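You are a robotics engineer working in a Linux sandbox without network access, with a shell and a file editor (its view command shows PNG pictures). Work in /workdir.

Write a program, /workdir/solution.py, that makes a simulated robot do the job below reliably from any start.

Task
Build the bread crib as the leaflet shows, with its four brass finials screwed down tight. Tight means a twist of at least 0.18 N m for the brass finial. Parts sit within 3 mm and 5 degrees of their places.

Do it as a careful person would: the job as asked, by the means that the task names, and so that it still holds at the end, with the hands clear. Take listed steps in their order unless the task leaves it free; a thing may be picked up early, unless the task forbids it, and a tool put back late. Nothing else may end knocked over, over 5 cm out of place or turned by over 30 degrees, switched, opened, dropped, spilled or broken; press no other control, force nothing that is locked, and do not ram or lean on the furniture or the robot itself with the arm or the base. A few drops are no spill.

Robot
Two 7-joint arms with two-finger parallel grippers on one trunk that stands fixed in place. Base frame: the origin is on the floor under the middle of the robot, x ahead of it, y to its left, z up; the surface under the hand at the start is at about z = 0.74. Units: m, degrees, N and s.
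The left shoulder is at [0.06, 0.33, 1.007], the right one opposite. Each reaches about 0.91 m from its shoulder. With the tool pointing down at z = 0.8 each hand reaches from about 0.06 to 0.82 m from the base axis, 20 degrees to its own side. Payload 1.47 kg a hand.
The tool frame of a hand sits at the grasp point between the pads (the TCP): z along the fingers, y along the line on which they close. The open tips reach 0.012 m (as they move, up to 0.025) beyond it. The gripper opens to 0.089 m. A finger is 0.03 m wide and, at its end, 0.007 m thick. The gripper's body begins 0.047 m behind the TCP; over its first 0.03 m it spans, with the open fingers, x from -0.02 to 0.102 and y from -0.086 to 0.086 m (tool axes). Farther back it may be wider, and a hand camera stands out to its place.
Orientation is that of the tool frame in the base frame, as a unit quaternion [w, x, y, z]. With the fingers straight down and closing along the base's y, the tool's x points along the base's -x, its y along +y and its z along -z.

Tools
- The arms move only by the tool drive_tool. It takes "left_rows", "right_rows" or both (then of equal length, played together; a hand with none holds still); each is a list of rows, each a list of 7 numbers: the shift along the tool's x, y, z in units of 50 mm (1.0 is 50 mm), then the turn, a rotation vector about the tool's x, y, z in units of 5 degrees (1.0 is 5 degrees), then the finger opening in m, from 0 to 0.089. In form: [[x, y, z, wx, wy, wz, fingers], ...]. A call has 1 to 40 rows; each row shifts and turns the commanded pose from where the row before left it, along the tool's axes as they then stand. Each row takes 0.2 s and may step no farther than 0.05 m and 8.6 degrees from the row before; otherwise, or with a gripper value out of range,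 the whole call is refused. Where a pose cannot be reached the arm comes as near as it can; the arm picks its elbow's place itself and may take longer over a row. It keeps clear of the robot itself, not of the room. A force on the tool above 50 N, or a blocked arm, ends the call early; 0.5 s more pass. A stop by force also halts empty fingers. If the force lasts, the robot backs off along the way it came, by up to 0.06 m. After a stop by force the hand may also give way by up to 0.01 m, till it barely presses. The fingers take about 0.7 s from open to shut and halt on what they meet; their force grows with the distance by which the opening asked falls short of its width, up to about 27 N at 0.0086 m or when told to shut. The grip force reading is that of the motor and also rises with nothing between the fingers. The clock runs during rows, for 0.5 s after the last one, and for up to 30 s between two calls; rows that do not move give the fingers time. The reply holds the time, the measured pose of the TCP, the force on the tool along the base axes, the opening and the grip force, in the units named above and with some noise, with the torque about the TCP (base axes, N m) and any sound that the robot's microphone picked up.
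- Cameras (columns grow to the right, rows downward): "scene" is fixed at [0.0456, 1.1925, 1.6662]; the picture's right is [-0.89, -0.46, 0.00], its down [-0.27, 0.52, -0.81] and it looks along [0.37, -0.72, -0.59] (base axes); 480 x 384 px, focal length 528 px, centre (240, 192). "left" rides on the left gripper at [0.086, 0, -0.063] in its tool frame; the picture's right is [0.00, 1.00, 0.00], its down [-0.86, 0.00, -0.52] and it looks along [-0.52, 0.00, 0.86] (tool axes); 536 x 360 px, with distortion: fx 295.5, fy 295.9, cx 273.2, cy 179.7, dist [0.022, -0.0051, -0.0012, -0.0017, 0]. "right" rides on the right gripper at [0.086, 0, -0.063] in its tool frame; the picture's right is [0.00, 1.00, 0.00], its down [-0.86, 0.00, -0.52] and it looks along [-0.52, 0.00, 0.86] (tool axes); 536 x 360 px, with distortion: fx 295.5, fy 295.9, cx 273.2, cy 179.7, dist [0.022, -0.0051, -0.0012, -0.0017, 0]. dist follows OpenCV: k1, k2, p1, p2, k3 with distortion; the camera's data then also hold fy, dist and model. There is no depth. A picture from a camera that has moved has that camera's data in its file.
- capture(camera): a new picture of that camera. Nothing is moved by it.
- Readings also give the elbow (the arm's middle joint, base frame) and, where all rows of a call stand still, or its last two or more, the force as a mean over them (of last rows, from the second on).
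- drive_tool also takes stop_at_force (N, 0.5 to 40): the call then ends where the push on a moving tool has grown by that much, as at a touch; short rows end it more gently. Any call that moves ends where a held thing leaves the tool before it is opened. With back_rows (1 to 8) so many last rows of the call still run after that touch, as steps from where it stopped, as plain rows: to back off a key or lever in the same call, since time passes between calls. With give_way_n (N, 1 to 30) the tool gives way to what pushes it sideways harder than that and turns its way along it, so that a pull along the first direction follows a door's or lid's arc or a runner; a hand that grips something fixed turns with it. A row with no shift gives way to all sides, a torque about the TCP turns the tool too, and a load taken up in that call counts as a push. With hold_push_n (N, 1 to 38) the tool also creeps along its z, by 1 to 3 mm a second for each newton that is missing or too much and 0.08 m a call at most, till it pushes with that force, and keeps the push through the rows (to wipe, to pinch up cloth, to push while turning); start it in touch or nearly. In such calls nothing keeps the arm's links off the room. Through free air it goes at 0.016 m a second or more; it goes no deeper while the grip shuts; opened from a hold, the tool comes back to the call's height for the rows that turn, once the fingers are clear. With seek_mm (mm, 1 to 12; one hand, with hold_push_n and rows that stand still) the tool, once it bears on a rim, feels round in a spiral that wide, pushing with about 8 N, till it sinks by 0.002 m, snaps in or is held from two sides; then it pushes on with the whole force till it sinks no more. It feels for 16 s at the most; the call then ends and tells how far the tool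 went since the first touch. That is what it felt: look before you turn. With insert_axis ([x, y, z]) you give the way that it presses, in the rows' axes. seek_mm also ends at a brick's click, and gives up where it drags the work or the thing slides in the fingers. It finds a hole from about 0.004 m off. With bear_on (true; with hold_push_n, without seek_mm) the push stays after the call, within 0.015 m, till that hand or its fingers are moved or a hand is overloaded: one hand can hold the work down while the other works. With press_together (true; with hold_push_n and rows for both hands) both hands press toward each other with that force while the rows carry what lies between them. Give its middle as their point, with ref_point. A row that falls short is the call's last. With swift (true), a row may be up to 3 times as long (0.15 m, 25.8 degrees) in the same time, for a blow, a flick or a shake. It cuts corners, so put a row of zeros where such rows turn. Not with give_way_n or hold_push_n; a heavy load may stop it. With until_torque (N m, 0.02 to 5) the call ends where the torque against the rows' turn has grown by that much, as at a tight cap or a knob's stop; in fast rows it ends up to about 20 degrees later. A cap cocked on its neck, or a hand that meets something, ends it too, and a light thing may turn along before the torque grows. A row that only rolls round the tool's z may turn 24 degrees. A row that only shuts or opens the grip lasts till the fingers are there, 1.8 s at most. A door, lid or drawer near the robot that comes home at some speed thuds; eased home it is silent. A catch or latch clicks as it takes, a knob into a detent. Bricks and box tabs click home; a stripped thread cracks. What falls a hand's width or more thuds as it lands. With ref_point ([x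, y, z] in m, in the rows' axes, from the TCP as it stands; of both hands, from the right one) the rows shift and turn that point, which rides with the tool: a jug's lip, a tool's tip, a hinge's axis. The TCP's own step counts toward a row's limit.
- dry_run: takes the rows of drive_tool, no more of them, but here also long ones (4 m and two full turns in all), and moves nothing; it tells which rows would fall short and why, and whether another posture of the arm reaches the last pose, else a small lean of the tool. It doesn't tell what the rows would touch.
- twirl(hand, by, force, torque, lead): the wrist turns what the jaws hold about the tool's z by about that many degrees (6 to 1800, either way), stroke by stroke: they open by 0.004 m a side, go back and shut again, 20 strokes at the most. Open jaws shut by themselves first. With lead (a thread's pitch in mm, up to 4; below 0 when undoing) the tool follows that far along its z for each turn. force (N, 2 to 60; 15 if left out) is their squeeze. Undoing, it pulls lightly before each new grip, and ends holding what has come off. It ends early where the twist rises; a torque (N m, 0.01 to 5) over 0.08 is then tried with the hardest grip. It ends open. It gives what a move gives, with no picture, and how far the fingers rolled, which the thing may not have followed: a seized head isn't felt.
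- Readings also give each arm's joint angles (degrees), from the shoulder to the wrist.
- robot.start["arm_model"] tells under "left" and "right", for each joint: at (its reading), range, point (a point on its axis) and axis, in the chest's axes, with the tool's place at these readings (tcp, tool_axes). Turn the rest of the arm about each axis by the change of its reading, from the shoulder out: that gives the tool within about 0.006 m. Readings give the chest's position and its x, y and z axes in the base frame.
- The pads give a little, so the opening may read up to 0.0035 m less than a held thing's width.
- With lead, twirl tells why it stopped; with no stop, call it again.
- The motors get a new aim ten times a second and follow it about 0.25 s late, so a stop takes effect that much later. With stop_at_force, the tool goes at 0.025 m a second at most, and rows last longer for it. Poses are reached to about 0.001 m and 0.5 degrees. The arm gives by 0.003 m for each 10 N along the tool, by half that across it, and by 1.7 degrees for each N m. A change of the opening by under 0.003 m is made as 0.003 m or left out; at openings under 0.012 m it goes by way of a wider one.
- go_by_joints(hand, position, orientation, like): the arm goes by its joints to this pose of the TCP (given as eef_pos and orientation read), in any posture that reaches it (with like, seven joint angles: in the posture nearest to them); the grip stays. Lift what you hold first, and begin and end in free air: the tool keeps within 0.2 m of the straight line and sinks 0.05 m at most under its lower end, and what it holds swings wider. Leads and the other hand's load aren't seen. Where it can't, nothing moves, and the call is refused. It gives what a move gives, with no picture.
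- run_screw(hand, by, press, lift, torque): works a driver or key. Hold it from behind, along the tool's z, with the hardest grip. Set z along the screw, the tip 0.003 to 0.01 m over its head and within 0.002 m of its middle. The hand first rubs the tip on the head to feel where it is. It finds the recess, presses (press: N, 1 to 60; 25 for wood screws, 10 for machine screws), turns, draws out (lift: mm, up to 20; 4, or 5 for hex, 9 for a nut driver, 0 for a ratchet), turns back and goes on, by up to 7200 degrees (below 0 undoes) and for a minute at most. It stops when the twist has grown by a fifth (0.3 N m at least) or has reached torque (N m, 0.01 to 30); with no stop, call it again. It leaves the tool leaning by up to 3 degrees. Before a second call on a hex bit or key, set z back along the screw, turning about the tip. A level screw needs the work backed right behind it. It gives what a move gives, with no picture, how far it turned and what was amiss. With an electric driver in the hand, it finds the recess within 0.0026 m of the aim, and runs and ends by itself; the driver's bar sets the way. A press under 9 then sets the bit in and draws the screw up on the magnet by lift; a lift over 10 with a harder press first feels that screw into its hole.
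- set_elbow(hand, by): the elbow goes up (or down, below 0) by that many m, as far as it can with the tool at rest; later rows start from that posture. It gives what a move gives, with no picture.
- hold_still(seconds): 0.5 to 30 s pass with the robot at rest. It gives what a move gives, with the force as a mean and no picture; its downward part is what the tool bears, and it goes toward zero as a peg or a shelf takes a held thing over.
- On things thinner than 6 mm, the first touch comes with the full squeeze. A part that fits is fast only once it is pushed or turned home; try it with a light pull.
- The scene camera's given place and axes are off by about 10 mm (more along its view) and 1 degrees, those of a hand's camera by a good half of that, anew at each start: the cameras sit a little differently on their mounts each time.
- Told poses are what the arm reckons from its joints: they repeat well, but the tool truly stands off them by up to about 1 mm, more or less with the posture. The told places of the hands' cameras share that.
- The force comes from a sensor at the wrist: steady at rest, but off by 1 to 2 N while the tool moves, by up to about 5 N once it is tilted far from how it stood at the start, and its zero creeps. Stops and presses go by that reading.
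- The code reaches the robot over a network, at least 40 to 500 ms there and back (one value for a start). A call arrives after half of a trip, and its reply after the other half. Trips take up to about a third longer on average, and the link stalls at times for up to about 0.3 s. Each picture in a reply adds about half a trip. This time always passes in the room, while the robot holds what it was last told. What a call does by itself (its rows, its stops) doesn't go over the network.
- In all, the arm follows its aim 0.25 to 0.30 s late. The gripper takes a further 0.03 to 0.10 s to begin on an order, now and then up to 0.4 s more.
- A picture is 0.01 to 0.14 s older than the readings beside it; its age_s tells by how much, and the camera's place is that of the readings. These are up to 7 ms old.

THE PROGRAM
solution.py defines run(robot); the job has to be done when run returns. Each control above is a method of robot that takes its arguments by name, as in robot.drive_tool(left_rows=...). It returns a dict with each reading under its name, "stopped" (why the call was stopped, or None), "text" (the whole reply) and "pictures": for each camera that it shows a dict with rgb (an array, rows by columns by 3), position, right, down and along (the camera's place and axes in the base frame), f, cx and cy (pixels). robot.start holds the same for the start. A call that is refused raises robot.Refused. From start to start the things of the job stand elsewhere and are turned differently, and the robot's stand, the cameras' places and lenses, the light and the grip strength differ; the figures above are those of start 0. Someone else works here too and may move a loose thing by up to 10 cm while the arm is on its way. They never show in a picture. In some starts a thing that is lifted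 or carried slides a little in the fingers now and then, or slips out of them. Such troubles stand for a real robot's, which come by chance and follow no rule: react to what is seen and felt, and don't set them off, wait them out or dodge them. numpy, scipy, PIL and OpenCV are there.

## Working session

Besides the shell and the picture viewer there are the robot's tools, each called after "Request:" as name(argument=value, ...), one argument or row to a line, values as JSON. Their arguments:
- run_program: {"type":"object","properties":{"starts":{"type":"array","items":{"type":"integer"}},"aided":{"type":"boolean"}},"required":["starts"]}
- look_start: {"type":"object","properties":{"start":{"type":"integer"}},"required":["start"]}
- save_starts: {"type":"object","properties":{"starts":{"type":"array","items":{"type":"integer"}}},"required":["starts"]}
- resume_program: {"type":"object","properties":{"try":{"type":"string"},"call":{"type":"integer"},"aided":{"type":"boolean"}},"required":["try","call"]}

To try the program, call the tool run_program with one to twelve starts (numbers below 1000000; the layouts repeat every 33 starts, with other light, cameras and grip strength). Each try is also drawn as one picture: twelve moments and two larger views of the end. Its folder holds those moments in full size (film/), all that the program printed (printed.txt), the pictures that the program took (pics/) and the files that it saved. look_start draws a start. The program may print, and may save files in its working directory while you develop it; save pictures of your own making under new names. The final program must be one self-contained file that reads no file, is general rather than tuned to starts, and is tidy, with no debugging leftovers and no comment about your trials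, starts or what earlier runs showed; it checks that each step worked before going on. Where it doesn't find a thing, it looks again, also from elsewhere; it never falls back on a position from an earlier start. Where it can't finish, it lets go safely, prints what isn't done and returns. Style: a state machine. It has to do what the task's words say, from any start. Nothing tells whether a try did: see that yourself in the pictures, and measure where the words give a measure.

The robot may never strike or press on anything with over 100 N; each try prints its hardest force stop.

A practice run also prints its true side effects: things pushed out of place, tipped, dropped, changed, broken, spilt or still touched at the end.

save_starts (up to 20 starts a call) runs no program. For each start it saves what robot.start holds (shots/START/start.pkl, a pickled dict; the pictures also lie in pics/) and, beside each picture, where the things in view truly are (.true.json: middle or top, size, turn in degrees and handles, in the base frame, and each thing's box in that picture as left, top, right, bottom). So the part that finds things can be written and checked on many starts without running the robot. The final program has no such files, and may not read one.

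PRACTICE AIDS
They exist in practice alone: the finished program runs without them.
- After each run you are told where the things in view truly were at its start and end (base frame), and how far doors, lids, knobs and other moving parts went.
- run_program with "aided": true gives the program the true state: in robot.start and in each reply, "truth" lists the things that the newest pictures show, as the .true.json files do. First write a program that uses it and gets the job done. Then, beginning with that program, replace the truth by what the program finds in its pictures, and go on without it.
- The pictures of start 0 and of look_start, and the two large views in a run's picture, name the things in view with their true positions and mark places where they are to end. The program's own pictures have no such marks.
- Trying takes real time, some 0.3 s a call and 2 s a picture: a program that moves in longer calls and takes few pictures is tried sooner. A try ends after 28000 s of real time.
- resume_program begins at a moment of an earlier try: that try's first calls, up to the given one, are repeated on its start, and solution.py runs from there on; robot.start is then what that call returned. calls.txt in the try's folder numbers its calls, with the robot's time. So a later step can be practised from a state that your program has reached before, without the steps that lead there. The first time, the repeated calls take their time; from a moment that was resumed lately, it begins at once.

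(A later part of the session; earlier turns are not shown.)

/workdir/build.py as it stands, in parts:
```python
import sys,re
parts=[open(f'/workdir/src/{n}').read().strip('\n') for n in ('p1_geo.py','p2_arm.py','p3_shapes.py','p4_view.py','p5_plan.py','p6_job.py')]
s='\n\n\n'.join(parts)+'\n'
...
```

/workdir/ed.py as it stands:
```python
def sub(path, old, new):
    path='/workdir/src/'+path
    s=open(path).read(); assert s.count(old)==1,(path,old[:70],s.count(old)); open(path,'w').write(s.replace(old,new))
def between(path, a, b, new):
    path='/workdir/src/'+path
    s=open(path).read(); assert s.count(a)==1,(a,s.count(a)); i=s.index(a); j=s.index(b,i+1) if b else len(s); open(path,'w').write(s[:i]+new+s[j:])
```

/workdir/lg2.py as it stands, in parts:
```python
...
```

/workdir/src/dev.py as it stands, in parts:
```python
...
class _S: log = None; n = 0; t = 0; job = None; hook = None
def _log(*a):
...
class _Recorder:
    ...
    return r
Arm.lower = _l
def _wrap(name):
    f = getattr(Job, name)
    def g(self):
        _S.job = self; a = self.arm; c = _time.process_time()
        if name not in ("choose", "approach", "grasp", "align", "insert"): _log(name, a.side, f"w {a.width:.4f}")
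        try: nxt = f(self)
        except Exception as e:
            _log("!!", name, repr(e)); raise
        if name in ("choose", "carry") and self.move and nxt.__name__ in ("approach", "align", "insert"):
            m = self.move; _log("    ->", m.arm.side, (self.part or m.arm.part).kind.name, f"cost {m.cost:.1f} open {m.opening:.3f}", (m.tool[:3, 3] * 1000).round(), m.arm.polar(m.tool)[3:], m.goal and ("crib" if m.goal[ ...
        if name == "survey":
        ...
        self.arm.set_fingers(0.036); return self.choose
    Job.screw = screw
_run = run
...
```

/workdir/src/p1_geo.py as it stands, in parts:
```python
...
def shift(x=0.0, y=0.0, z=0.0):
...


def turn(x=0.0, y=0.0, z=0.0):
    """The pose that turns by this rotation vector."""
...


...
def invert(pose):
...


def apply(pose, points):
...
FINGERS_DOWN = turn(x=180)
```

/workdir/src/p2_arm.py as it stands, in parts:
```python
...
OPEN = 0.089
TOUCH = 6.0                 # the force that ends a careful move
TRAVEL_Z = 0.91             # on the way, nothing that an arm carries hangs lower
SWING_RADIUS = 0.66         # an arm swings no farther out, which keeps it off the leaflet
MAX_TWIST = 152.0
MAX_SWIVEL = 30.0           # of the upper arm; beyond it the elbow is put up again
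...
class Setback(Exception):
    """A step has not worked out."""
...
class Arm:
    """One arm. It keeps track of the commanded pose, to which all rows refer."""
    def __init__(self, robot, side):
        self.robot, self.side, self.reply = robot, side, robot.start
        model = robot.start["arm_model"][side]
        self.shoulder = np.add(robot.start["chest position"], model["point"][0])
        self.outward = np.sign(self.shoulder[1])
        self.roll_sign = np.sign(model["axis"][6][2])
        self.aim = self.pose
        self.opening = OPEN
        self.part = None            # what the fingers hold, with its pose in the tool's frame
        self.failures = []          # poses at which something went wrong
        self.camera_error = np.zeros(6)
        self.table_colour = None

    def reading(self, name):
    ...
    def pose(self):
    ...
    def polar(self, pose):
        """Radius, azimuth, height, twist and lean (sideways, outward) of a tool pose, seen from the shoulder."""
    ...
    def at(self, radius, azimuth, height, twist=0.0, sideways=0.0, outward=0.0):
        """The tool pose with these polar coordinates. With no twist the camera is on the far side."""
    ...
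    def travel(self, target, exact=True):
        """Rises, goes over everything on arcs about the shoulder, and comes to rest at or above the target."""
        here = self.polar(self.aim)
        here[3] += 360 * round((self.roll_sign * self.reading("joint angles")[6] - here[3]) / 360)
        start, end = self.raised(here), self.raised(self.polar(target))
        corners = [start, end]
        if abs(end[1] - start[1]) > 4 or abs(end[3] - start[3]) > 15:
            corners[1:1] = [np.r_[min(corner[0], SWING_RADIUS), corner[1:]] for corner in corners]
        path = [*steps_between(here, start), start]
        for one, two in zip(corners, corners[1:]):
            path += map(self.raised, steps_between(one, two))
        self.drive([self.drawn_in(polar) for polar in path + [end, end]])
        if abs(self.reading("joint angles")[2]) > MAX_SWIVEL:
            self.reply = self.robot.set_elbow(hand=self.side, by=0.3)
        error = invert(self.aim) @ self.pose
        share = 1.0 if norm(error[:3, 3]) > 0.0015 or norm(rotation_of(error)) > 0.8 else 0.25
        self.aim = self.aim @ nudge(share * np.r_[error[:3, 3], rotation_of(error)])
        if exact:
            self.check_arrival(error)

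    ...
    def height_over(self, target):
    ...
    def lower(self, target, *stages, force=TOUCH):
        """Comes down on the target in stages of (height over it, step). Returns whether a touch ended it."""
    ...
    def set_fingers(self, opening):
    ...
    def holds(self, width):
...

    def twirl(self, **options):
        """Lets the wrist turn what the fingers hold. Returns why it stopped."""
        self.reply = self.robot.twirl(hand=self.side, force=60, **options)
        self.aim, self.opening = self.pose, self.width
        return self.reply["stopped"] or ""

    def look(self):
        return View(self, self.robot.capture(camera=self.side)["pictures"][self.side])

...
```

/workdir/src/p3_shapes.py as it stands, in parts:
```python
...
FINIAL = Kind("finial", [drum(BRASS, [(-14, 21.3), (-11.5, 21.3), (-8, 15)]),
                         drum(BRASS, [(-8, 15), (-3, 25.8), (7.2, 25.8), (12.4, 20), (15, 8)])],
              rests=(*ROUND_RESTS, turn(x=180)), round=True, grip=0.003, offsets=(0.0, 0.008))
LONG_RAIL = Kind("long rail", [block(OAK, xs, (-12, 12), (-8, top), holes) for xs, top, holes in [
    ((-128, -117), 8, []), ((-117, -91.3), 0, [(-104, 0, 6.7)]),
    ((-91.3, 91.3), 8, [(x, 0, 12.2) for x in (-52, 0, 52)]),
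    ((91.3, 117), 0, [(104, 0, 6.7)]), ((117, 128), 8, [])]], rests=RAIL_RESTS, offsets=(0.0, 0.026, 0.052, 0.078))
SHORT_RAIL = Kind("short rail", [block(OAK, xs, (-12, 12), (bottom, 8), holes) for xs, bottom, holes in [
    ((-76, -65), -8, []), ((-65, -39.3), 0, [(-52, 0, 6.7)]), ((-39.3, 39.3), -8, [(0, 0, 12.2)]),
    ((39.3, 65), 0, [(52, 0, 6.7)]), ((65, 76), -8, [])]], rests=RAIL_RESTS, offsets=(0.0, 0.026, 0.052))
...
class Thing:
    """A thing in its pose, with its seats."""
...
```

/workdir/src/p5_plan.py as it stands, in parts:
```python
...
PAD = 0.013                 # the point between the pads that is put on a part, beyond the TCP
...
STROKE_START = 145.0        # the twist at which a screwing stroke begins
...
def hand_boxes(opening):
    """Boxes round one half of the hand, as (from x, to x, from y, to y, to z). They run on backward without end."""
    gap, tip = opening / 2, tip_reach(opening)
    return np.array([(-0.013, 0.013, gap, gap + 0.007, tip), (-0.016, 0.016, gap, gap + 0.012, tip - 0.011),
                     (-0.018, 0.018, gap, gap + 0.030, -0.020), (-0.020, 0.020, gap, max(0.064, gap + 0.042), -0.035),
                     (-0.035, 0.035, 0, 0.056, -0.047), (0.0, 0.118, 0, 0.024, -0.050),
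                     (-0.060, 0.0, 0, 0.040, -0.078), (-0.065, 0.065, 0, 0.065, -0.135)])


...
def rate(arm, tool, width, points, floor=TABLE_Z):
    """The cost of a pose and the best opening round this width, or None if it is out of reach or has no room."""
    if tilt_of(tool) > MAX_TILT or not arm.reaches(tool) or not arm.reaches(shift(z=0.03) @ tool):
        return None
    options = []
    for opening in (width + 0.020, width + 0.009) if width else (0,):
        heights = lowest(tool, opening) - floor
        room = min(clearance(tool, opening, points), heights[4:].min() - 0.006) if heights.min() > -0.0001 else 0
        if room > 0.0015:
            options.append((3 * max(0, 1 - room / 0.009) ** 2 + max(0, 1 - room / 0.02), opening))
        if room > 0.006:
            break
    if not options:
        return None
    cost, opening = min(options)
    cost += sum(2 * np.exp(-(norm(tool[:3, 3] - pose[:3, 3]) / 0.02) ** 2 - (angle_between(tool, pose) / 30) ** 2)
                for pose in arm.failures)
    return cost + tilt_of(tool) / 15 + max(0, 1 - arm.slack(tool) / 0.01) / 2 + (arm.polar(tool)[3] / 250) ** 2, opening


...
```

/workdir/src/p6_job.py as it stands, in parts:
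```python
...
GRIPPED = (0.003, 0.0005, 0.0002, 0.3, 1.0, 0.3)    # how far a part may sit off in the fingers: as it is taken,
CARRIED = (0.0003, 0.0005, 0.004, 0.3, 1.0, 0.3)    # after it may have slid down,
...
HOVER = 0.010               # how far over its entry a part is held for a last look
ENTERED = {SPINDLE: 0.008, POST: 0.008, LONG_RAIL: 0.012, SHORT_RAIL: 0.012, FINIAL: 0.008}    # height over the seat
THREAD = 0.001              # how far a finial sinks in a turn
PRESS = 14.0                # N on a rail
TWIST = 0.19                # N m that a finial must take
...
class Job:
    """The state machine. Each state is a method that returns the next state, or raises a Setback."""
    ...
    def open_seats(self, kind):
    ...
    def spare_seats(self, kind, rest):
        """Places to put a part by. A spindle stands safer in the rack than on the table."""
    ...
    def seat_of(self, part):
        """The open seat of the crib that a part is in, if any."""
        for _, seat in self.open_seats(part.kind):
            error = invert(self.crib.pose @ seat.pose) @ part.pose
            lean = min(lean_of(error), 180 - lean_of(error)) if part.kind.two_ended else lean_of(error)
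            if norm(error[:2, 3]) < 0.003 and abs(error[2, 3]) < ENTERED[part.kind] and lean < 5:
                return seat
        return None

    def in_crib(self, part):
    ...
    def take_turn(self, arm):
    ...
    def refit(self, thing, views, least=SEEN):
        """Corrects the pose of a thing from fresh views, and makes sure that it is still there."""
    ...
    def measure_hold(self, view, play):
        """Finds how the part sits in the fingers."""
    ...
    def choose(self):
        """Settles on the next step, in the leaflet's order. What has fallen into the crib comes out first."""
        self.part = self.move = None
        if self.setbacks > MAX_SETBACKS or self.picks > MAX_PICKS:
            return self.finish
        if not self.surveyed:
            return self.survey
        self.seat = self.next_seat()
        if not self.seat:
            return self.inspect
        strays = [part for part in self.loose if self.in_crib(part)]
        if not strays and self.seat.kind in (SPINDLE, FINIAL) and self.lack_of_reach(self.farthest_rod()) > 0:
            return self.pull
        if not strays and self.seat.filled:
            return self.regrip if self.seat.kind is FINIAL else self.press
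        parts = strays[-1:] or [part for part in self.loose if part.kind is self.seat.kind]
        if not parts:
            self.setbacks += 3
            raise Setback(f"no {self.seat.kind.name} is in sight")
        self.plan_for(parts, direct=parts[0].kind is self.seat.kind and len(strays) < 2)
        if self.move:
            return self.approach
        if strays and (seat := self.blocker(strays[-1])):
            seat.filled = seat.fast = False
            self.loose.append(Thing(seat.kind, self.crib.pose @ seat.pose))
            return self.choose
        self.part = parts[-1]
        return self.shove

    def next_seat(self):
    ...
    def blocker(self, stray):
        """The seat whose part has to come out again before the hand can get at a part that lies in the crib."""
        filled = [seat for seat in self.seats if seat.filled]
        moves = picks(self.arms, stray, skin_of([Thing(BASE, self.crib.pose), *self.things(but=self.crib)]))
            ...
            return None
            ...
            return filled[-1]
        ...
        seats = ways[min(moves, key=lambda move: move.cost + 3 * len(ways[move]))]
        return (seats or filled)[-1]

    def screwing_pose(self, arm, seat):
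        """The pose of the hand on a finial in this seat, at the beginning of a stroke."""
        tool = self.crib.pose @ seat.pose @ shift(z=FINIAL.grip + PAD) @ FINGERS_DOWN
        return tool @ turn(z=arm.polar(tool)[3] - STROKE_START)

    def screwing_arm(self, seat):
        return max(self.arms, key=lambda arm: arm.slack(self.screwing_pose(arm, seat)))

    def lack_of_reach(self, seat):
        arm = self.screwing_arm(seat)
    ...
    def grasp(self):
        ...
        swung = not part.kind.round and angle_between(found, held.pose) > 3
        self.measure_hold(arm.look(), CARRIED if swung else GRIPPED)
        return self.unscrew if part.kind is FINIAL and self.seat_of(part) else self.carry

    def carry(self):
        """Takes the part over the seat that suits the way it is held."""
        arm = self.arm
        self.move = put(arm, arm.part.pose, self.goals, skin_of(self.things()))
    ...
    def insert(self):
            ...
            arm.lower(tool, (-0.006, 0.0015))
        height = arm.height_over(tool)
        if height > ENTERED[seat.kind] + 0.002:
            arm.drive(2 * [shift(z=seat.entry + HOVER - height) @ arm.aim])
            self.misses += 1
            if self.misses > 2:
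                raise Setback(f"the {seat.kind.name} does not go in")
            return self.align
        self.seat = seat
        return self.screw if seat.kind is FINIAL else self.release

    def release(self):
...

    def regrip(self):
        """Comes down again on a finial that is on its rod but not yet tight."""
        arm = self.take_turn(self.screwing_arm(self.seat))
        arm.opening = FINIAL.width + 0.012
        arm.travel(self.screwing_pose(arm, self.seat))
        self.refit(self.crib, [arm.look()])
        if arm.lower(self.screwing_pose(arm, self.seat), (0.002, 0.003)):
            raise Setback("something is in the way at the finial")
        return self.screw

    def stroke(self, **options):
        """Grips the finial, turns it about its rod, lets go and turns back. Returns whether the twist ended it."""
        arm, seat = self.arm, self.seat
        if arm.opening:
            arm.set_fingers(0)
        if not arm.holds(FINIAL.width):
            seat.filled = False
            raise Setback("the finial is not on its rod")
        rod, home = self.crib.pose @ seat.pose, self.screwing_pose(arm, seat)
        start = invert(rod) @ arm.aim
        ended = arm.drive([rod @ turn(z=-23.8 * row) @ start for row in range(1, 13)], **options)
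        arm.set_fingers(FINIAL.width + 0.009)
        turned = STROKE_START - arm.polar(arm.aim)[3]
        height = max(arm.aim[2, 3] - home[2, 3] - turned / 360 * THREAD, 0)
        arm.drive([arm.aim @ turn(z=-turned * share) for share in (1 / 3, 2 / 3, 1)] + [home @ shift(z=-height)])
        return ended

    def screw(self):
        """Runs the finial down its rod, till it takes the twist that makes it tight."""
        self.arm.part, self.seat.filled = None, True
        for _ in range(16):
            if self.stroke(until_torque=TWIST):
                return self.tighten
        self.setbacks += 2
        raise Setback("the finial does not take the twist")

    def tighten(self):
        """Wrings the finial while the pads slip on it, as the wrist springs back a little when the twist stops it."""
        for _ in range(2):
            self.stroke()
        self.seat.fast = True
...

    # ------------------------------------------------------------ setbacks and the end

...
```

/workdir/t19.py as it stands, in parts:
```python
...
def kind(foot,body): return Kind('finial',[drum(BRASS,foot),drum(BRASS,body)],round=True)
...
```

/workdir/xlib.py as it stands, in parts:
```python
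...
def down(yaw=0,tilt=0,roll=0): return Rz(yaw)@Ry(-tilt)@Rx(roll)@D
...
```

View /workdir/view/a.png

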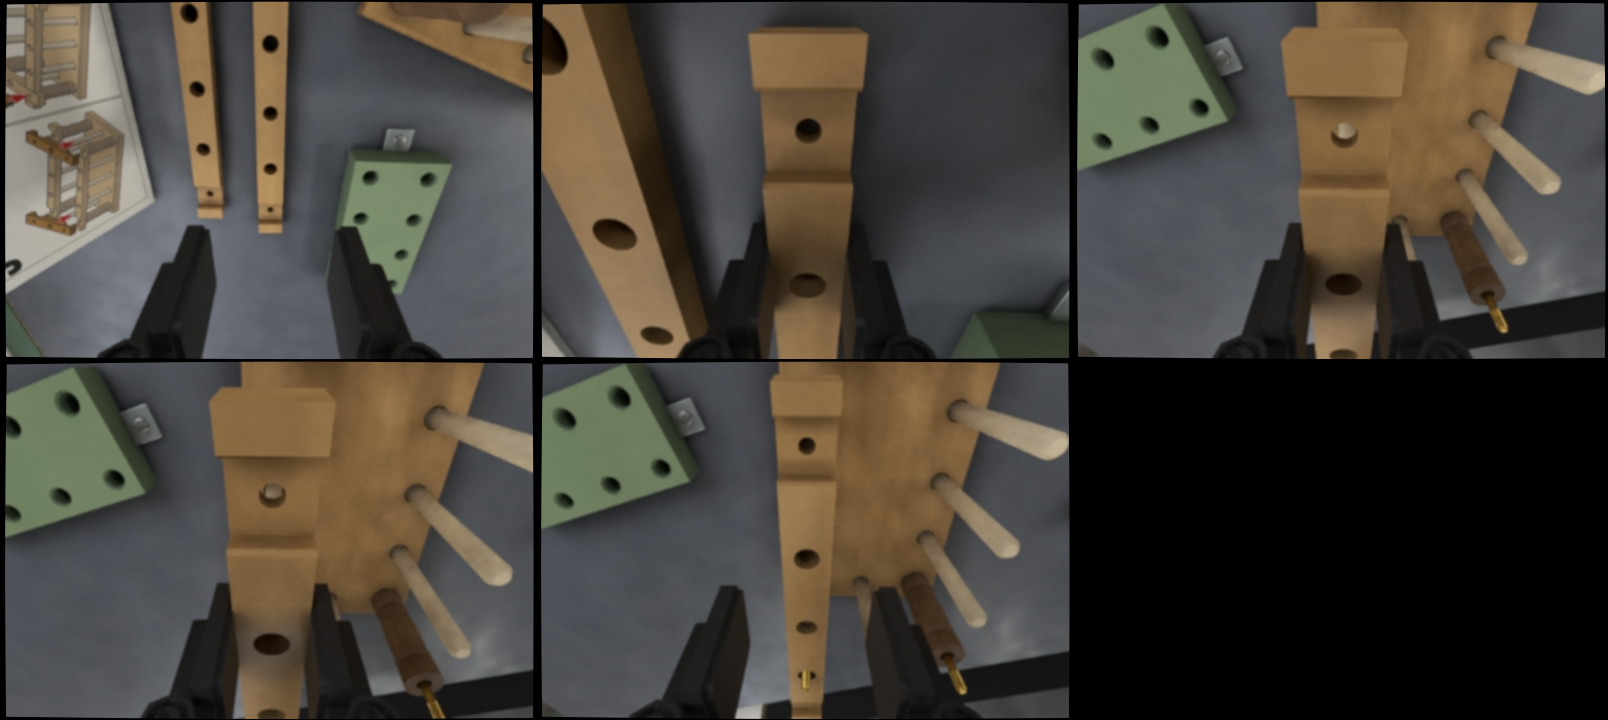

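```bash
cd /workdir && cat > e.py <<'E'
from ed import *
# arm
sub('p2_arm.py','''        self.failures = []          # poses at which something went wrong
''','''        self.failures = []          # poses at which something went wrong
        self.idle_force = 0.0       # the upward force that the wrist last read in free air
''')
sub('p2_arm.py','''        error = invert(self.aim) @ self.pose
        share = 1.0''','''        self.idle_force = self.reading("force")[2]
        error = invert(self.aim) @ self.pose
        share = 1.0''')
sub('p2_arm.py','''    def twirl(self, **options):
        """Lets the wrist turn what the fingers hold. Returns why it stopped."""
        self.reply = self.robot.twirl(hand=self.side, force=60, **options)
        self.aim, self.opening = self.pose, self.width
        return self.reply["stopped"] or ""
''','''    def held_down(self, height):
        """Tries to lift what the fingers hold by this height. If it does not come, the hand goes back."""
        start = self.aim
        self.drive([shift(z=height * share) @ start for share in (0.25, 0.5, 0.75, 1, 1, 1, 1)])
        if self.reading("force")[2] > self.idle_force - TUG:
            return False
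        self.drive([shift(z=height * share) @ start for share in (0.75, 0.5, 0.25, 0)])
        return True

    def twirl_off(self):
        """Lets the wrist turn what the fingers hold up its thread. They end shut only if it has come off."""
        self.reply = self.robot.twirl(hand=self.side, by=-1800, force=60, lead=-1000 * THREAD)
        self.aim, self.opening = self.pose, self.width
''')
sub('p2_arm.py','''TOUCH = 6.0                 # the force that ends a careful move
''','''TOUCH = 6.0                 # the force that ends a careful move
TUG = 2.5                   # a pull that is more than any part weighs
THREAD = 0.001              # how far a finial sinks in a turn
''')
# plan
sub('p5_plan.py','''                     (-0.035, 0.035, 0, 0.056, -0.047), (0.0, 0.118, 0, 0.024, -0.050),
                     (-0.060, 0.0, 0, 0.040, -0.078), (-0.065, 0.065, 0, 0.065, -0.135)])''',
'''                     (-0.020, 0.020, gap, 0.066 + gap / 2, -0.042), (-0.035, 0.035, 0, 0.056, -0.047),
                     (0.0, 0.118, 0, 0.024, -0.050), (-0.060, 0.0, 0, 0.040, -0.078),
                     (-0.065, 0.065, 0, 0.065, -0.135)])''')
sub('p5_plan.py','heights[4:].min() - 0.006','heights[5:].min() - 0.006')
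sub('p5_plan.py','cost += sum(2 * np.exp','cost += sum(4 * np.exp')
# job
sub('p6_job.py','''LONG_RAIL: 0.012, SHORT_RAIL: 0.012, FINIAL: 0.008}    # height over the seat
THREAD = 0.001              # how far a finial sinks in a turn
''','''LONG_RAIL: 0.004, SHORT_RAIL: 0.004, FINIAL: 0.008}    # height over the seat
FINIAL_GRIP = shift(z=FINIAL.grip + PAD) @ FINGERS_DOWN
''')
sub('p6_job.py','abs(error[2, 3]) < ENTERED[part.kind] and','abs(error[2, 3]) < 0.012 and')
sub('p6_job.py','''        if strays and (seat := self.blocker(strays[-1])):
            seat.filled = seat.fast = False
            self.loose.append(Thing(seat.kind, self.crib.pose @ seat.pose))
            return self.choose
        self.part = parts[-1]
        return self.shove
''','''        self.part, self.seat = parts[-1], self.blocker(parts[-1]) if strays else None
        return self.undo if self.seat else self.shove
''')
sub('p6_job.py','''        return (seats or filled)[-1]
''','''        return (seats or filled)[-1]

    def undo(self):
        """Has a part that is in the way taken out again, like one that has fallen in. A finial is unscrewed."""
        seat, self.seat.fast = self.seat, False
        if seat.kind is FINIAL:
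            return self.regrip
        seat.filled = False
        self.loose.append(Thing(seat.kind, self.crib.pose @ seat.pose))
        return self.choose
''')
sub('p6_job.py','''tool = self.crib.pose @ seat.pose @ shift(z=FINIAL.grip + PAD) @ FINGERS_DOWN''','''tool = self.crib.pose @ seat.pose @ FINIAL_GRIP''')
sub('p6_job.py','''        self.measure_hold(arm.look(), CARRIED if swung else GRIPPED)
        return self.unscrew if part.kind is FINIAL and self.seat_of(part) else self.carry
''','''        self.measure_hold(arm.look(), CARRIED if swung else GRIPPED)
        if self.in_crib(part) and arm.held_down(0.03):
            arm.part = None
            raise Setback(f"the {part.kind.name} is stuck in the crib")
        return self.carry
''')
sub('p6_job.py','''        height = arm.height_over(tool)
        if height > ENTERED[seat.kind] + 0.002:
            arm.drive(2 * [shift(z=seat.entry + HOVER - height) @ arm.aim])
            self.misses += 1
            if self.misses > 2:
                raise Setback(f"the {seat.kind.name} does not go in")
            return self.align
        self.seat = seat
        return self.screw if seat.kind is FINIAL else self.release
''','''        if arm.height_over(tool) > ENTERED[seat.kind] + 0.002:
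            return self.retry
        self.seat = seat
        return self.engage if seat.kind is FINIAL else self.release

    def retry(self):
        """Lifts a part that has missed its seat and brings it afresh, three times in all."""
        self.misses += 1
        if self.misses > 2:
            raise Setback(f"the {self.arm.part.kind.name} does not go into its seat")
        return self.carry
''')
between('p6_job.py','    def regrip(self):','    # ------------------------------------------------------------ setbacks and the end','''    def regrip(self):
        """Comes down again on a finial that is on its rod: one that is not yet tight, or one that is in the way."""
        arm = self.take_turn(self.screwing_arm(self.seat))
        arm.opening, self.misses = FINIAL.width + 0.012, 0
        arm.travel(self.screwing_pose(arm, self.seat))
        self.refit(self.crib, [arm.look()])
        if arm.lower(self.screwing_pose(arm, self.seat), (0.002, 0.003)):
            raise Setback("something is in the way at the finial")
        return self.unscrew if any(map(self.in_crib, self.loose)) else self.engage

    def stroke(self, **options):
        """Grips the finial and turns it about its rod. Returns whether the twist ended that."""
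        arm, seat = self.arm, self.seat
        if arm.opening:
            arm.set_fingers(0)
        if not arm.holds(FINIAL.width):
            seat.filled = False
            raise Setback("the finial is not on its rod")
        rod = self.crib.pose @ seat.pose
        start = invert(rod) @ arm.aim
        return arm.drive([rod @ turn(z=-23.8 * row) @ start for row in range(1, 13)], **options)

    def turn_back(self):
        """Lets go of the finial and turns back for the next stroke, following the finial down."""
        arm, home = self.arm, self.screwing_pose(self.arm, self.seat)
        arm.set_fingers(FINIAL.width + 0.009)
        turned = STROKE_START - arm.polar(arm.aim)[3]
        height = max(arm.aim[2, 3] - home[2, 3] - turned / 360 * THREAD, 0)
        arm.drive([arm.aim @ turn(z=-turned * share) for share in (1 / 3, 2 / 3, 1)] + [home @ shift(z=-height)])

    def note_off_rod(self):
        self.arm.part, self.seat.filled, self.arm.opening = Thing(FINIAL, invert(FINIAL_GRIP)), False, 0

    def engage(self):
        """Gives the finial its first turn, and checks by a light pull that its thread has caught."""
        self.arm.part, self.seat.filled = None, True
        self.stroke(until_torque=TWIST)
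        if self.arm.held_down(0.002):
            return self.screw
        self.note_off_rod()
        self.goals = self.open_seats(FINIAL)
        return self.retry

    def screw(self):
        """Runs the finial down its rod, till it takes the twist that makes it tight."""
        for _ in range(15):
            self.turn_back()
            if self.stroke(until_torque=TWIST):
                return self.tighten
        self.setbacks += 2
        raise Setback("the finial does not take the twist")

    def tighten(self):
        """Wrings the finial while the pads slip on it, as the wrist springs back a little when the twist stops it."""
        for _ in range(2):
            self.turn_back()
            self.stroke()
        self.turn_back()
        self.seat.fast = True
        return self.choose

    def unscrew(self):
        """Turns a finial off its rod again, to put it by."""
        for _ in range(6):
            self.arm.twirl_off()
            if self.arm.holds(FINIAL.width):
                self.note_off_rod()
                self.goals = self.spare_seats(FINIAL, FINIAL.rests[0])
                return self.carry
        self.setbacks += 3
        raise Setback("the finial does not come off")

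''')
sub('dev.py','''    def screw(self):
        self.arm.part''','''    def engage(self):
        self.arm.part''')
sub('dev.py','Job.screw = screw','Job.engage = engage')
sub('dev.py','''Arm.lower = _l
''','''Arm.lower = _l
_hd = Arm.held_down
def _h(self, height):
    f0, d = self.reading("force")[2], self.drive
    def drive(*a, **k):
        r = d(*a, **k); _log("    tug", f"idle {self.idle_force} before {f0} now", self.reading("force"), f"z {self.pose[2,3]*1000:.1f}"); return r
    self.drive = drive
    try: return _hd(self, height)
    finally: del self.drive
Arm.held_down = _h
''')
E
python e.py && python build.py && grep -n "twirl" runs/030_start63/log.txt | cut -c1-260 | head -20; sed -n '1,6p;555,570p' runs/030_start63/calls.txt | cut -c1-200; cat hack2.py | head -40
```

```text
['align', 'approach', 'begin', 'carry', 'choose', 'engage', 'finish', 'grasp', 'insert', 'inspect', 'press', 'pull', 'recover', 'regrip', 'release', 'retry', 'screw', 'shove', 'survey', 'tighten', 'undo', 'unscrew']
415:[612 1704]     twirl None [] {'fingers rolled': -911.0, 'strokes': 7}
416:[613 1768]     twirl None [] {'fingers rolled': -720.0, 'strokes': 5}
417:[614 1832]     twirl None [] {'fingers rolled': -710.0, 'strokes': 5}
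493:[825 2474]     twirl None [] {'fingers rolled': -661.0, 'strokes': 8}
494:[826 2541]     twirl None [] {'fingers rolled': -484.0, 'strokes': 8}
495:[827 2565]     twirl it has come off its thread and is still held [] {'fingers rolled': -330.0, 'strokes': 3}
509:[842 2647]     twirl it turns too hard, or the strokes slip, at about 0.45 N m [] {'fingers rolled': -173.0, 'strokes': 5}
510:[843 2678]     twirl the grip shut on nothing [] {'fingers rolled': -120.0, 'strokes': 3}
511:[844 2680]     twirl the jaws are shut, and hold nothing [] {'fingers rolled': 0.0, 'strokes': 0}
546:[965 3085]     twirl None [] {'fingers rolled': -901.0, 'strokes': 7}
547:[966 3149]     twirl None [] {'fingers rolled': -730.0, 'strokes': 5}
548:[967 3211]     twirl it has come off its thread and is still held [] {'fingers rolled': -720.0, 'strokes': 5}
1 7.8 s drive_tool
2 9.2 s set_elbow
3 17.1 s drive_tool
4 17.1 s capture
5 20.0 s drive_tool
6 20.1 s capture
555 1473.7 s drive_tool
556 1473.8 s capture
557 1481.3 s drive_tool
558 1481.4 s capture
559 1483.7 s drive_tool
560 1483.8 s capture
561 1487.9 s drive_tool
562 1495.7 s drive_tool
563 1497.2 s drive_tool
564 1501.0 s drive_tool
565 1502.2 s drive_tool
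566 1503.0 s drive_tool
567 1504.0 s drive_tool
568 1509.6 s drive_tool
569 1509.7 s capture
570 1512.5 s drive_tool
# experiment: no spindles; probes the twist that a grip can bring
_seats = crib_seats
def crib_seats(): return _seats()[8:]
_ftr = Job.find_the_rest
def _f(self, views):
    _ftr(self, views)
    rack = self.fixtures[RACK]; rack.seats = rack_seats()
    for s in rack.seats: s.filled = True
Job.find_the_rest = _f
def _yaw(self):
    tr = self.robot.capture(camera=self.arm.side)["truth"]; tr = tr["things"] if isinstance(tr, dict) else tr
    p = (self.crib.pose @ self.seat.pose)[:3, 3]
    return [(q["centre"][2], q["yaw"]) for q in tr if "finial" in q["name"] and norm(q["centre"] - p) < 0.03], [q["yaw"] for q in tr if "base" in q["name"]]
def tighten(self):
    arm = self.arm; k = sum(s.fast for s in self.seats if s.kind is FINIAL)
    print("finial", k, arm.side, "seated", _yaw(self))
    fails = 0
    for thr in (0.18, 0.2, 0.22, 0.24, 0.27, 0.3, 0.34):
        if k == 1:
            self.arm.set_fingers(0)
            ok = arm.drive([arm.aim @ turn(z=12 * n) for n in range(1, 13)], until_torque=thr); arm.set_fingers(0.035); arm.drive([self.screwing_pose(arm, self.seat)])
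        else:
            if k == 2: arm.drive([self.screwing_pose(arm, self.seat) @ shift(z=-0.006)])
            ok = self.stroke(143, until_torque=thr)
        print("  ", thr, ok, _yaw(self))
        fails += not ok
        if fails > 1: break
    self.stroke(95); print("   wrung", _yaw(self))
    for thr in (0.18,):
        print("   twirl", thr, arm.twirl(by=120, torque=thr)[:30], arm.reply["fingers rolled"], _yaw(self))
    self.seat.fast = True
    return self.choose
Job.tighten = tighten
```

```bash
cd /workdir && cat > e.py <<'E'
from ed import *
between('p2_arm.py','    def twirl_off(self):','    def look(self):','''    def twirl_off(self):
        """Lets the wrist turn what the fingers hold up its thread. Returns whether it has come off."""
        self.reply = self.robot.twirl(hand=self.side, by=-1800, force=60, lead=-1000 * THREAD)
        off = "come off" in (self.reply["stopped"] or "")
        self.aim, self.opening = self.pose, 0 if off else self.width
        return off

''')
sub('p6_job.py','''    def note_off_rod(self):
        self.arm.part, self.seat.filled, self.arm.opening = Thing(FINIAL, invert(FINIAL_GRIP)), False, 0
''','''    def note_off_rod(self):
        self.arm.part, self.seat.filled = Thing(FINIAL, invert(FINIAL_GRIP)), False
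''')
sub('p6_job.py','''            self.arm.twirl_off()
            if self.arm.holds(FINIAL.width):
''','''            if self.arm.twirl_off():
''')
E
python e.py; cat > hack4.py <<'E'
# practice: a rail gripped one hole off, a thread that does not catch, a finial let fall into the crib
MAX_SETBACKS = 24
_carry, _engage, _grasp = Job.carry, Job.engage, Job.grasp
def _dice(self):
    if not hasattr(_S, "g"):
        _S.g = np.random.default_rng(int(abs(self.crib.pose[0, 3]) * 1e5)); _S.k = int(_S.g.integers(17, 20)); _S.todo = {"rail", "thread", "drop"}
    return sum(s.filled for s in self.seats)
def grasp(self):
    n, arm = _dice(self), self.arm
    if self.part.kind is LONG_RAIL and "rail" in _S.todo and self.move.cost < 1.5:
        _S.todo.discard("rail"); d = 0.052 * _S.g.choice([-1, 1]); _log("HACK rail", d)
        arm.drive([shift(*self.part.pose[:3, 0] * d * s) @ arm.aim for s in np.linspace(0.1, 1, 10)], stop_at_force=4)
        self.part.pose = self.part.pose @ shift(d)
    return _grasp(self)
def engage(self):
    if "thread" in _S.todo:
        _S.todo.discard("thread"); _log("HACK thread"); self.arm.drive(2 * [shift(z=0.004) @ self.arm.aim])
    return _engage(self)
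def carry(self):
    n, arm = _dice(self), self.arm
    if self.surveyed and n == _S.k and "drop" in _S.todo and arm.part.kind is FINIAL:
        _S.todo.discard("drop")
        p = apply(self.crib.pose, (_S.g.uniform(-0.06, 0.06), _S.g.uniform(-0.015, 0.015), 0.13))
        arm.travel(arm.at(*arm.polar(shift(*p))[:3]), exact=False); arm.set_fingers(arm.width + 0.008)
        _log("DROP", "finial", p * 1000); arm.set_fingers(0)
        raise Setback("let fall")
    return _carry(self)
Job.carry, Job.engage, Job.grasp = carry, engage, grasp
E
python build.py hack4.py
```

```text
['align', 'approach', 'begin', 'carry', 'choose', 'engage', 'finish', 'grasp', 'insert', 'inspect', 'press', 'pull', 'recover', 'regrip', 'release', 'retry', 'screw', 'shove', 'survey', 'tighten', 'undo', 'unscrew']
```

Request:
run_program(
  starts=[73,75],
)

```text
start 73: the program ran to its end; ended at 3670 s after 1063 calls; force stops 0; side effects: none; picture: runs/031_start73/film.png
truly, at the start (base frame, m): crib base middle [0.582, 0.128, 0.807], turned -91.0 degrees; ash spindle middle [0.564, 0.449, 0.804], turned -90.0 degrees; ash spindle middle [0.564, 0.403, 0.804], turned -90.0 degrees; ash spindle middle [0.564, 0.357, 0.804], turned -90.0 degrees; ash spindle middle [0.564, 0.311, 0.804], turned -90.0 degrees; ash spindle middle [0.616, 0.449, 0.804], turned -90.0 degrees; ash spindle middle [0.616, 0.403, 0.804], turned -90.0 degrees; ash spindle middle [0.616, 0.357, 0.804], turned -90.0 degrees; ash spindle middle [0.616, 0.311, 0.804], turned -90.0 degrees; turned post middle [0.517, -0.076, 0.782], turned -81.0 degrees; turned post middle [0.626, -0.265, 0.782], turned -37.0 degrees; turned post middle [0.44, -0.001, 0.782], turned 127.0 degrees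; turned post middle [0.522, -0.219, 0.782], turned 156.0 degrees; long rail middle [0.7, 0.299, 0.748], turned -91.0 degrees; short rail middle [0.692, -0.14, 0.748], turned -100.0 degrees; long rail middle [0.77, 0.209, 0.748], turned 98.0 degrees
truly, at the end (base frame, m): crib base middle [0.58, 0.129, 0.807], turned -93.0 degrees; ash spindle middle [0.629, 0.074, 0.804], turned 78.0 degrees; ash spindle middle [0.635, 0.178, 0.804], turned -93.0 degrees; ash spindle middle [0.575, 0.025, 0.804], turned 177.0 degrees; ash spindle middle [0.531, 0.183, 0.804], turned -62.0 degrees; ash spindle middle [0.632, 0.126, 0.804], turned 154.0 degrees; ash spindle middle [0.525, 0.08, 0.804], turned 94.0 degrees; ash spindle middle [0.586, 0.232, 0.804], turned -125.0 degrees; ash spindle middle [0.528, 0.132, 0.804], turned 147.0 degrees; turned post middle [0.637, 0.23, 0.806], turned -16.0 degrees; turned post middle [0.522, 0.028, 0.806], turned -79.0 degrees; turned post middle [0.627, 0.022, 0.806], turned 116.0 degrees; turned post middle [0.534, 0.235, 0.806], turned -96.0 degrees; long rail middle [0.529, 0.131, 0.856], turned -93.0 degrees; short rail middle [0.586, 0.232, 0.856], turned 177.0 degrees; long rail middle [0.632, 0.125, 0.856], turned -93.0 degrees
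retry: the long rail does not go into its seat
carry: the left arm fell short of a pose
retry: the long rail does not go into its seat
carry: let fall
The crib is built and its finials are tight.
real 8624 cpu 390 sim 3669.4

start 75: the program ran to its end; ended at 5330 s after 1828 calls; force stops 0; side effects: none; picture: runs/031_start75/film.png
truly, at the start (base frame, m): crib base middle [0.546, 0.068, 0.807], turned -18.0 degrees; ash spindle middle [0.614, 0.349, 0.804], turned -90.0 degrees; ash spindle middle [0.614, 0.303, 0.804], turned -90.0 degrees; ash spindle middle [0.614, 0.257, 0.804], turned -90.0 degrees; ash spindle middle [0.614, 0.211, 0.804], turned -90.0 degrees; ash spindle middle [0.666, 0.349, 0.804], turned -90.0 degrees; ash spindle middle [0.666, 0.303, 0.804], turned -90.0 degrees; ash spindle middle [0.666, 0.257, 0.804], turned -90.0 degrees; ash spindle middle [0.666, 0.211, 0.804], turned -90.0 degrees; turned post middle [0.603, -0.372, 0.782], turned -54.0 degrees; turned post middle [0.565, -0.274, 0.782], turned 111.0 degrees; turned post middle [0.621, -0.264, 0.782], turned 20.0 degrees; turned post middle [0.896, -0.321, 0.782], turned -159.0 degrees; long rail middle [0.749, 0.133, 0.748], turned -91.0 degrees; short rail middle [0.774, -0.205, 0.748], turned 90.0 degrees; long rail middle [0.827, 0.11, 0.748], turned -100.0 degrees
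truly, at the end (base frame, m): crib base middle [0.543, 0.067, 0.807], turned -18.0 degrees; ash spindle middle [0.608, 0.101, 0.804], turned -140.0 degrees; ash spindle middle [0.558, 0.117, 0.804], turned -78.0 degrees; ash spindle middle [0.509, 0.132, 0.804], turned -77.0 degrees; ash spindle middle [0.444, 0.099, 0.804], turned 139.0 degrees; ash spindle middle [0.576, 0.002, 0.804], turned 154.0 degrees; ash spindle middle [0.527, 0.018, 0.804], turned -139.0 degrees; ash spindle middle [0.641, 0.035, 0.804], turned -169.0 degrees; ash spindle middle [0.477, 0.033, 0.804], turned 101.0 degrees; turned post middle [0.626, -0.014, 0.806], turned -116.0 degrees; turned post middle [0.46, 0.148, 0.806], turned -134.0 degrees; turned post middle [0.428, 0.049, 0.806], turned 143.0 degrees; turned post middle [0.657, 0.085, 0.806], turned 173.0 degrees; long rail middle [0.527, 0.018, 0.856], turned -18.0 degrees; short rail middle [0.642, 0.036, 0.865], turned 73.0 degrees; long rail middle [0.558, 0.116, 0.856], turned -18.0 degrees
carry: stopped in row 4 (left hand): the held thing left the tool; the commanded pose is now the measured one
carry: let fall
grasp: stopped in row 7 (right hand): the held thing left the tool; the commanded pose is now the measured one
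grasp: the long rail is stuck in the crib
survey: the base does not fit its pictures
grasp: the long rail is stuck in the crib
survey: the base does not fit its pictures
survey: the base does not fit its pictures
survey: the base does not fit its pictures
survey: the base does not fit its pictures
survey: the base does not fit its pictures
survey: the base does not fit its pictures
survey: the base does not fit its pictures
survey: the base does not fit its pictures
survey: the base does not fit its pictures
survey: the base does not fit its pictures
survey: the base does not fit its pictures
survey: the base does not fit its pictures
survey: the base does not fit its pictures
survey: the base does not fit its pictures
survey: the base does not fit its pictures
survey: the base does not fit its pictures
survey: the base does not fit its pictures
survey: the base does not fit its pictures
survey: the base does not fit its pictures
Not done: 2 x long rail not seen in its place, 2 x short rail not seen in its place, 4 x finial not seen in its place
real 8405 cpu 532 sim 5330.4
```

```bash
cd /workdir; python lg2.py 031_start73 031_start75 | cut -c1-700; for s in 73 75; do echo; grep -n -i "HACK\|tug\|retry\|undo\|twirl\|seek\|sank\|heard" runs/031_start$s/log.txt | cut -c1-170 | head -70; done
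```

```text
== 031_start73
241 !! retry ('the long rail does not go into its seat') 
243 !! carry ('the left arm fell short of a pose') |245 spare long |284 id long rail 1.02 [382.8 -23.1 748.2] lean 0 yaw 135 
328 !! retry ('the long rail does not go into its seat') |330 spare long |373 id long rail 1.03 [359.6 1.7 748] lean 0 yaw 135 |406 pick short 4.5 |413 spare short |seek |seek 
561 DROP finial [577.5 105.4 881.7] |599 id finial 0.53 [576.5 106.8 779.2] lean 6 yaw -110 |unscrew |608 spare finia |unscrew |624 spare finia |638 spare short |652 spare short |668 spare long |682 spare long |698 spare spind |712 spare spind |727 spare finia |seek |986 pick finia 3.5 |992 spare finia
== 031_start75
|203 pick post 3.9 
226 !! carry ('stopped in row 4 (left hand): the held thing left the tool; the commanded pose is no |265 id long rail 0.93 [733.4 132.4 748.1] lean 0 yaw 88 |281 pick long 9.9 |288 spare long |314 pick short 4.0 |332 pick short 5.9 |seek 
525 DROP finial [505.6 71.4 882.8] |565 id finial 0.70 [506.9 71 778] lean 0 yaw 84 |unscrew |574 spare finia |unscrew |591 spare finia |unscrew |608 spare finia 
622 !! grasp ('stopped in row 7 (right hand): the held thing left the tool; the commanded pose is n |660 id short rail 0.11 [647.2 22.1 815.4] lean 95 yaw -150 |660 id short rail -0.15 [667 76.1 800.6] lean 117 yaw -130 |670 id short rail 0.19 [655 49.2 827.6] lean 95 yaw -179 |670 id short rail 0.12 [644 -14.3 810.1] lean 114 yaw 108 |681 id short rail 0.23 [657.1 59.8 829.2] lean 72 yaw -165 |697 id finial 0.70 [507 71.9 780.8] lean 7 yaw -166 |705 spare short 
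719 !! grasp ('the long rail is stuck in the crib') 
769 !! survey ('the base does not fit its pictures') |805 id long rail 0.24 [656.6 -3 815.1] lean 149 yaw 88 |817 id short rail 0.17 [589.2 118.2 821.1] lean 78 yaw -100 |817 id short rail 0.14 [529.3 133.1 830.7] lean 97 yaw -101 |831 id short rail 0.25 [594.2 110.6 836] lean 118 yaw -173 |847 id finial 0.69 [506.5 72 781] lean 4 yaw 76 
855 !! grasp ('the long rail is stuck in the crib') 
908 !! survey ('the base does not fit its pictures') 
956 !! survey ('the base does not fit its pictures') 
1007 !! survey ('the base does not fit its pictures') 
1060 !! survey ('the base does not fit its pictures') 
1110 !! survey ('the base does not fit its pictures') 
1162 !! survey ('the base does not fit its pictures') 
1214 !! survey ('the base does not fit its pictures') 
1263 !! survey ('the base does not fit its pictures') 
1314 !! survey ('the base does not fit its pictures') 
1366 !! survey ('the base does not fit its pictures') 
1419 !! survey ('the base does not fit its pictures') 
1468 !! survey ('the base does not fit its pictures') 
1520 !! survey ('the base does not fit its pictures') 
1569 !! survey ('the base does not fit its pictures') 
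1621 !! survey ('the base does not fit its pictures') 
1674 !! survey ('the base does not fit its pictures') 
1724 !! survey ('the base does not fit its pictures') 
1777 !! survey ('the base does not fit its pictures') 
1826 !! survey ('the base does not fit its pictures')

196:[217 610] HACK rail 0.052
208:[227 645] retry left w 0.0239
219:[234 675] retry left w 0.0239
230:[241 704] retry left w 0.0239
231:[241 704] !! retry Setback('the long rail does not go into its seat')
283:[314 933] retry left w 0.0239
294:[321 962] retry left w 0.0239
305:[328 992] retry left w 0.0239
306:[328 992] !! retry Setback('the long rail does not go into its seat')
396:[448 1348] HACK thread
399:[451 1359]     tug idle -1.1 before -0.5 now [0.1, -0.8, -0.7] z 905.4
400:[451 1359] retry left w 0.0255
409:[458 1382]     drive_tool stopped in row 3 (left hand): it sank and bears again, or is held from two sides; the commanded pose is now the measured one [] {}
413:[461 1393]     tug idle -0.5 before -2.8 now [1.1, -2.4, -7.2] z 898.7
414:[462 1395]     tug idle -0.5 before -2.8 now [-1.0, -1.1, -3.3] z 898.2
436:[512 1525]     drive_tool stopped in row 3 (right hand): it sank and bears again, or is held from two sides; the commanded pose is now the measured one [] {}
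440:[515 1537]     tug idle -0.8 before -2.2 now [-1.7, -2.4, -4.7] z 899.0
441:[516 1539]     tug idle -0.8 before -2.2 now [-3.2, -3.9, -2.3] z 898.4
455:[561 1649]     drive_tool None ['heard: thud'] {'heard': 'thud'}
465:[599 1732] undo left w 0.0348
470:[603 1801]     twirl it turns too hard, or the strokes slip, at about 0.53 N m [] {'fingers rolled': -204.0, 'strokes': 5}
471:[604 1876]     twirl None [] {'fingers rolled': -881.0, 'strokes': 7}
472:[605 1940]     twirl None [] {'fingers rolled': -720.0, 'strokes': 5}
473:[606 2005]     twirl None [] {'fingers rolled': -720.0, 'strokes': 5}
474:[607 2023]     twirl it has come off its thread and is still held [] {'fingers rolled': -180.0, 'strokes': 2}
483:[615 2045] undo left w 0.0460
488:[619 2134]     twirl None [] {'fingers rolled': -368.0, 'strokes': 6}
489:[620 2206]     twirl None [] {'fingers rolled': -901.0, 'strokes': 7}
490:[621 2270]     twirl None [] {'fingers rolled': -720.0, 'strokes': 5}
491:[622 2332]     twirl it has come off its thread and is still held [] {'fingers rolled': -720.0, 'strokes': 5}
500:[631 2356] undo left w 0.0460
505:[637 2398]     tug idle -0.5 before -0.1 now [0.6, -1.3, -0.9] z 905.2
514:[645 2416] undo left w 0.0439
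519:[651 2449]     tug idle -0.7 before -0.7 now [0.5, -0.9, -0.9] z 904.6
528:[659 2469] undo left w 0.0439
533:[667 2517]     tug idle 0.1 before 0.0 now [-0.4, -0.9, -0.9] z 906.3
542:[675 2538] undo right w 0.0445
547:[681 2574]     tug idle -0.2 before 0.0 now [-0.7, -0.7, -0.8] z 904.3
556:[689 2594] undo right w 0.0445
561:[697 2630]     tug idle -0.8 before -0.6 now [-0.3, -1.5, -0.8] z 889.6
572:[705 2652] undo left w 0.0317
577:[711 2682]     tug idle -0.5 before -0.6 now [0.1, -1.7, -0.8] z 890.1
592:[726 2734]     tug idle 0.1 before 0.3 now [-0.2, -1.4, -0.5] z 825.1
711:[841 3079]     tug idle -1.4 before -3.5 now [0.8, -3.3, -7.9] z 899.2
712:[842 3081]     tug idle -1.4 before -3.5 now [0.3, -2.1, -4.5] z 898.6
736:[892 3215]     tug idle -1.6 before -3.3 now [-0.3, -2.5, -7.8] z 899.8
737:[893 3217]     tug idle -1.6 before -3.3 now [-0.9, -2.2, -4.5] z 899.4
759:[944 3349]     drive_tool stopped in row 3 (right hand): it sank and bears again, or is held from two sides; the commanded pose is now the measured one [] {}
763:[947 3361]     tug idle -0.3 before -1.6 now [-0.9, -1.5, -6.1] z 899.5
764:[948 3362]     tug idle -0.3 before -1.6 now [-1.9, -3.4, -4.0] z 899.1
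800:[1012 3538]     tug idle -0.4 before -2.4 now [-0.8, -0.6, -6.8] z 900.1
801:[1013 3539]     tug idle -0.4 before -2.4 now [-1.1, -1.2, -3.8] z 899.8

196:[222 603] HACK rail 0.052
302:[363 1046] HACK thread
305:[366 1057]     tug idle -1.2 before -1.1 now [-0.3, 0.3, -1.3] z 904.7
306:[366 1057] retry right w 0.0255
315:[373 1079]     drive_tool stopped in row 3 (right hand): it sank and bears again, or is held from two sides; the commanded pose is now the measured one [] {}
319:[376 1090]     tug idle -1.1 before -3.7 now [1.2, 0.3, -7.9] z 896.5
320:[377 1092]     tug idle -1.1 before -3.7 now [-0.1, -0.9, -4.2] z 896.0
344:[428 1219]     tug idle -1.4 before -4.1 now [-1.7, 1.4, -6.2] z 901.2
345:[429 1221]     tug idle -1.4 before -4.1 now [-0.7, 1.9, -3.1] z 900.2
369:[479 1345]     tug idle -1.5 before -4.1 now [-0.7, 0.7, -7.6] z 898.7
370:[480 1347]     tug idle -1.5 before -4.1 now [-0.2, -0.1, -5.3] z 898.2
384:[525 1463]     drive_tool None ['heard: thud'] {'heard': 'thud'}
393:[565 1545] undo left w 0.0000
398:[569 1640]     twirl None [] {'fingers rolled': -731.0, 'strokes': 6}
399:[570 1705]     twirl None [] {'fingers rolled': -720.0, 'strokes': 5}
400:[571 1770]     twirl None [] {'fingers rolled': -720.0, 'strokes': 5}
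401:[572 1835]     twirl it has come off its thread and is still held [] {'fingers rolled': -720.0, 'strokes': 6}
410:[581 1858] undo left w 0.0447
415:[586 1963]     twirl None [] {'fingers rolled': -741.0, 'strokes': 6}
416:[587 2028]     twirl None [] {'fingers rolled': -730.0, 'strokes': 5}
417:[588 2093]     twirl None [] {'fingers rolled': -720.0, 'strokes': 5}
418:[589 2156]     twirl None [] {'fingers rolled': -600.0, 'strokes': 6}
419:[590 2190]     twirl it has come off its thread and is still held [] {'fingers rolled': -360.0, 'strokes': 3}
428:[598 2212] undo right w 0.0460
433:[604 2311]     twirl None [] {'fingers rolled': -721.0, 'strokes': 6}
434:[605 2376]     twirl None [] {'fingers rolled': -730.0, 'strokes': 5}
435:[606 2440]     twirl None [] {'fingers rolled': -720.0, 'strokes': 5}
436:[607 2504]     twirl it has come off its thread and is still held [] {'fingers rolled': -710.0, 'strokes': 6}
445:[615 2523] undo left w 0.0460
467:[697 2749] undo left w 0.0460
472:[704 2790]     tug idle -0.3 before -0.2 now [0.1, 0.3, -0.7] z 906.3
481:[712 2809] undo right w 0.0440
486:[718 2841]     tug idle -0.4 before -0.3 now [1.4, -1.8, -4.3] z 904.9
487:[719 2842]     tug idle -0.4 before -0.3 now [0.3, 0.3, 1.8] z 877.6
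511:[847 3148] undo left w 0.0460
516:[854 3185]     tug idle -1.1 before -1.1 now [0.5, -0.4, -4.5] z 904.1
517:[855 3186]     tug idle -1.1 before -1.1 now [-1.9, -0.5, 1.3] z 876.7
```

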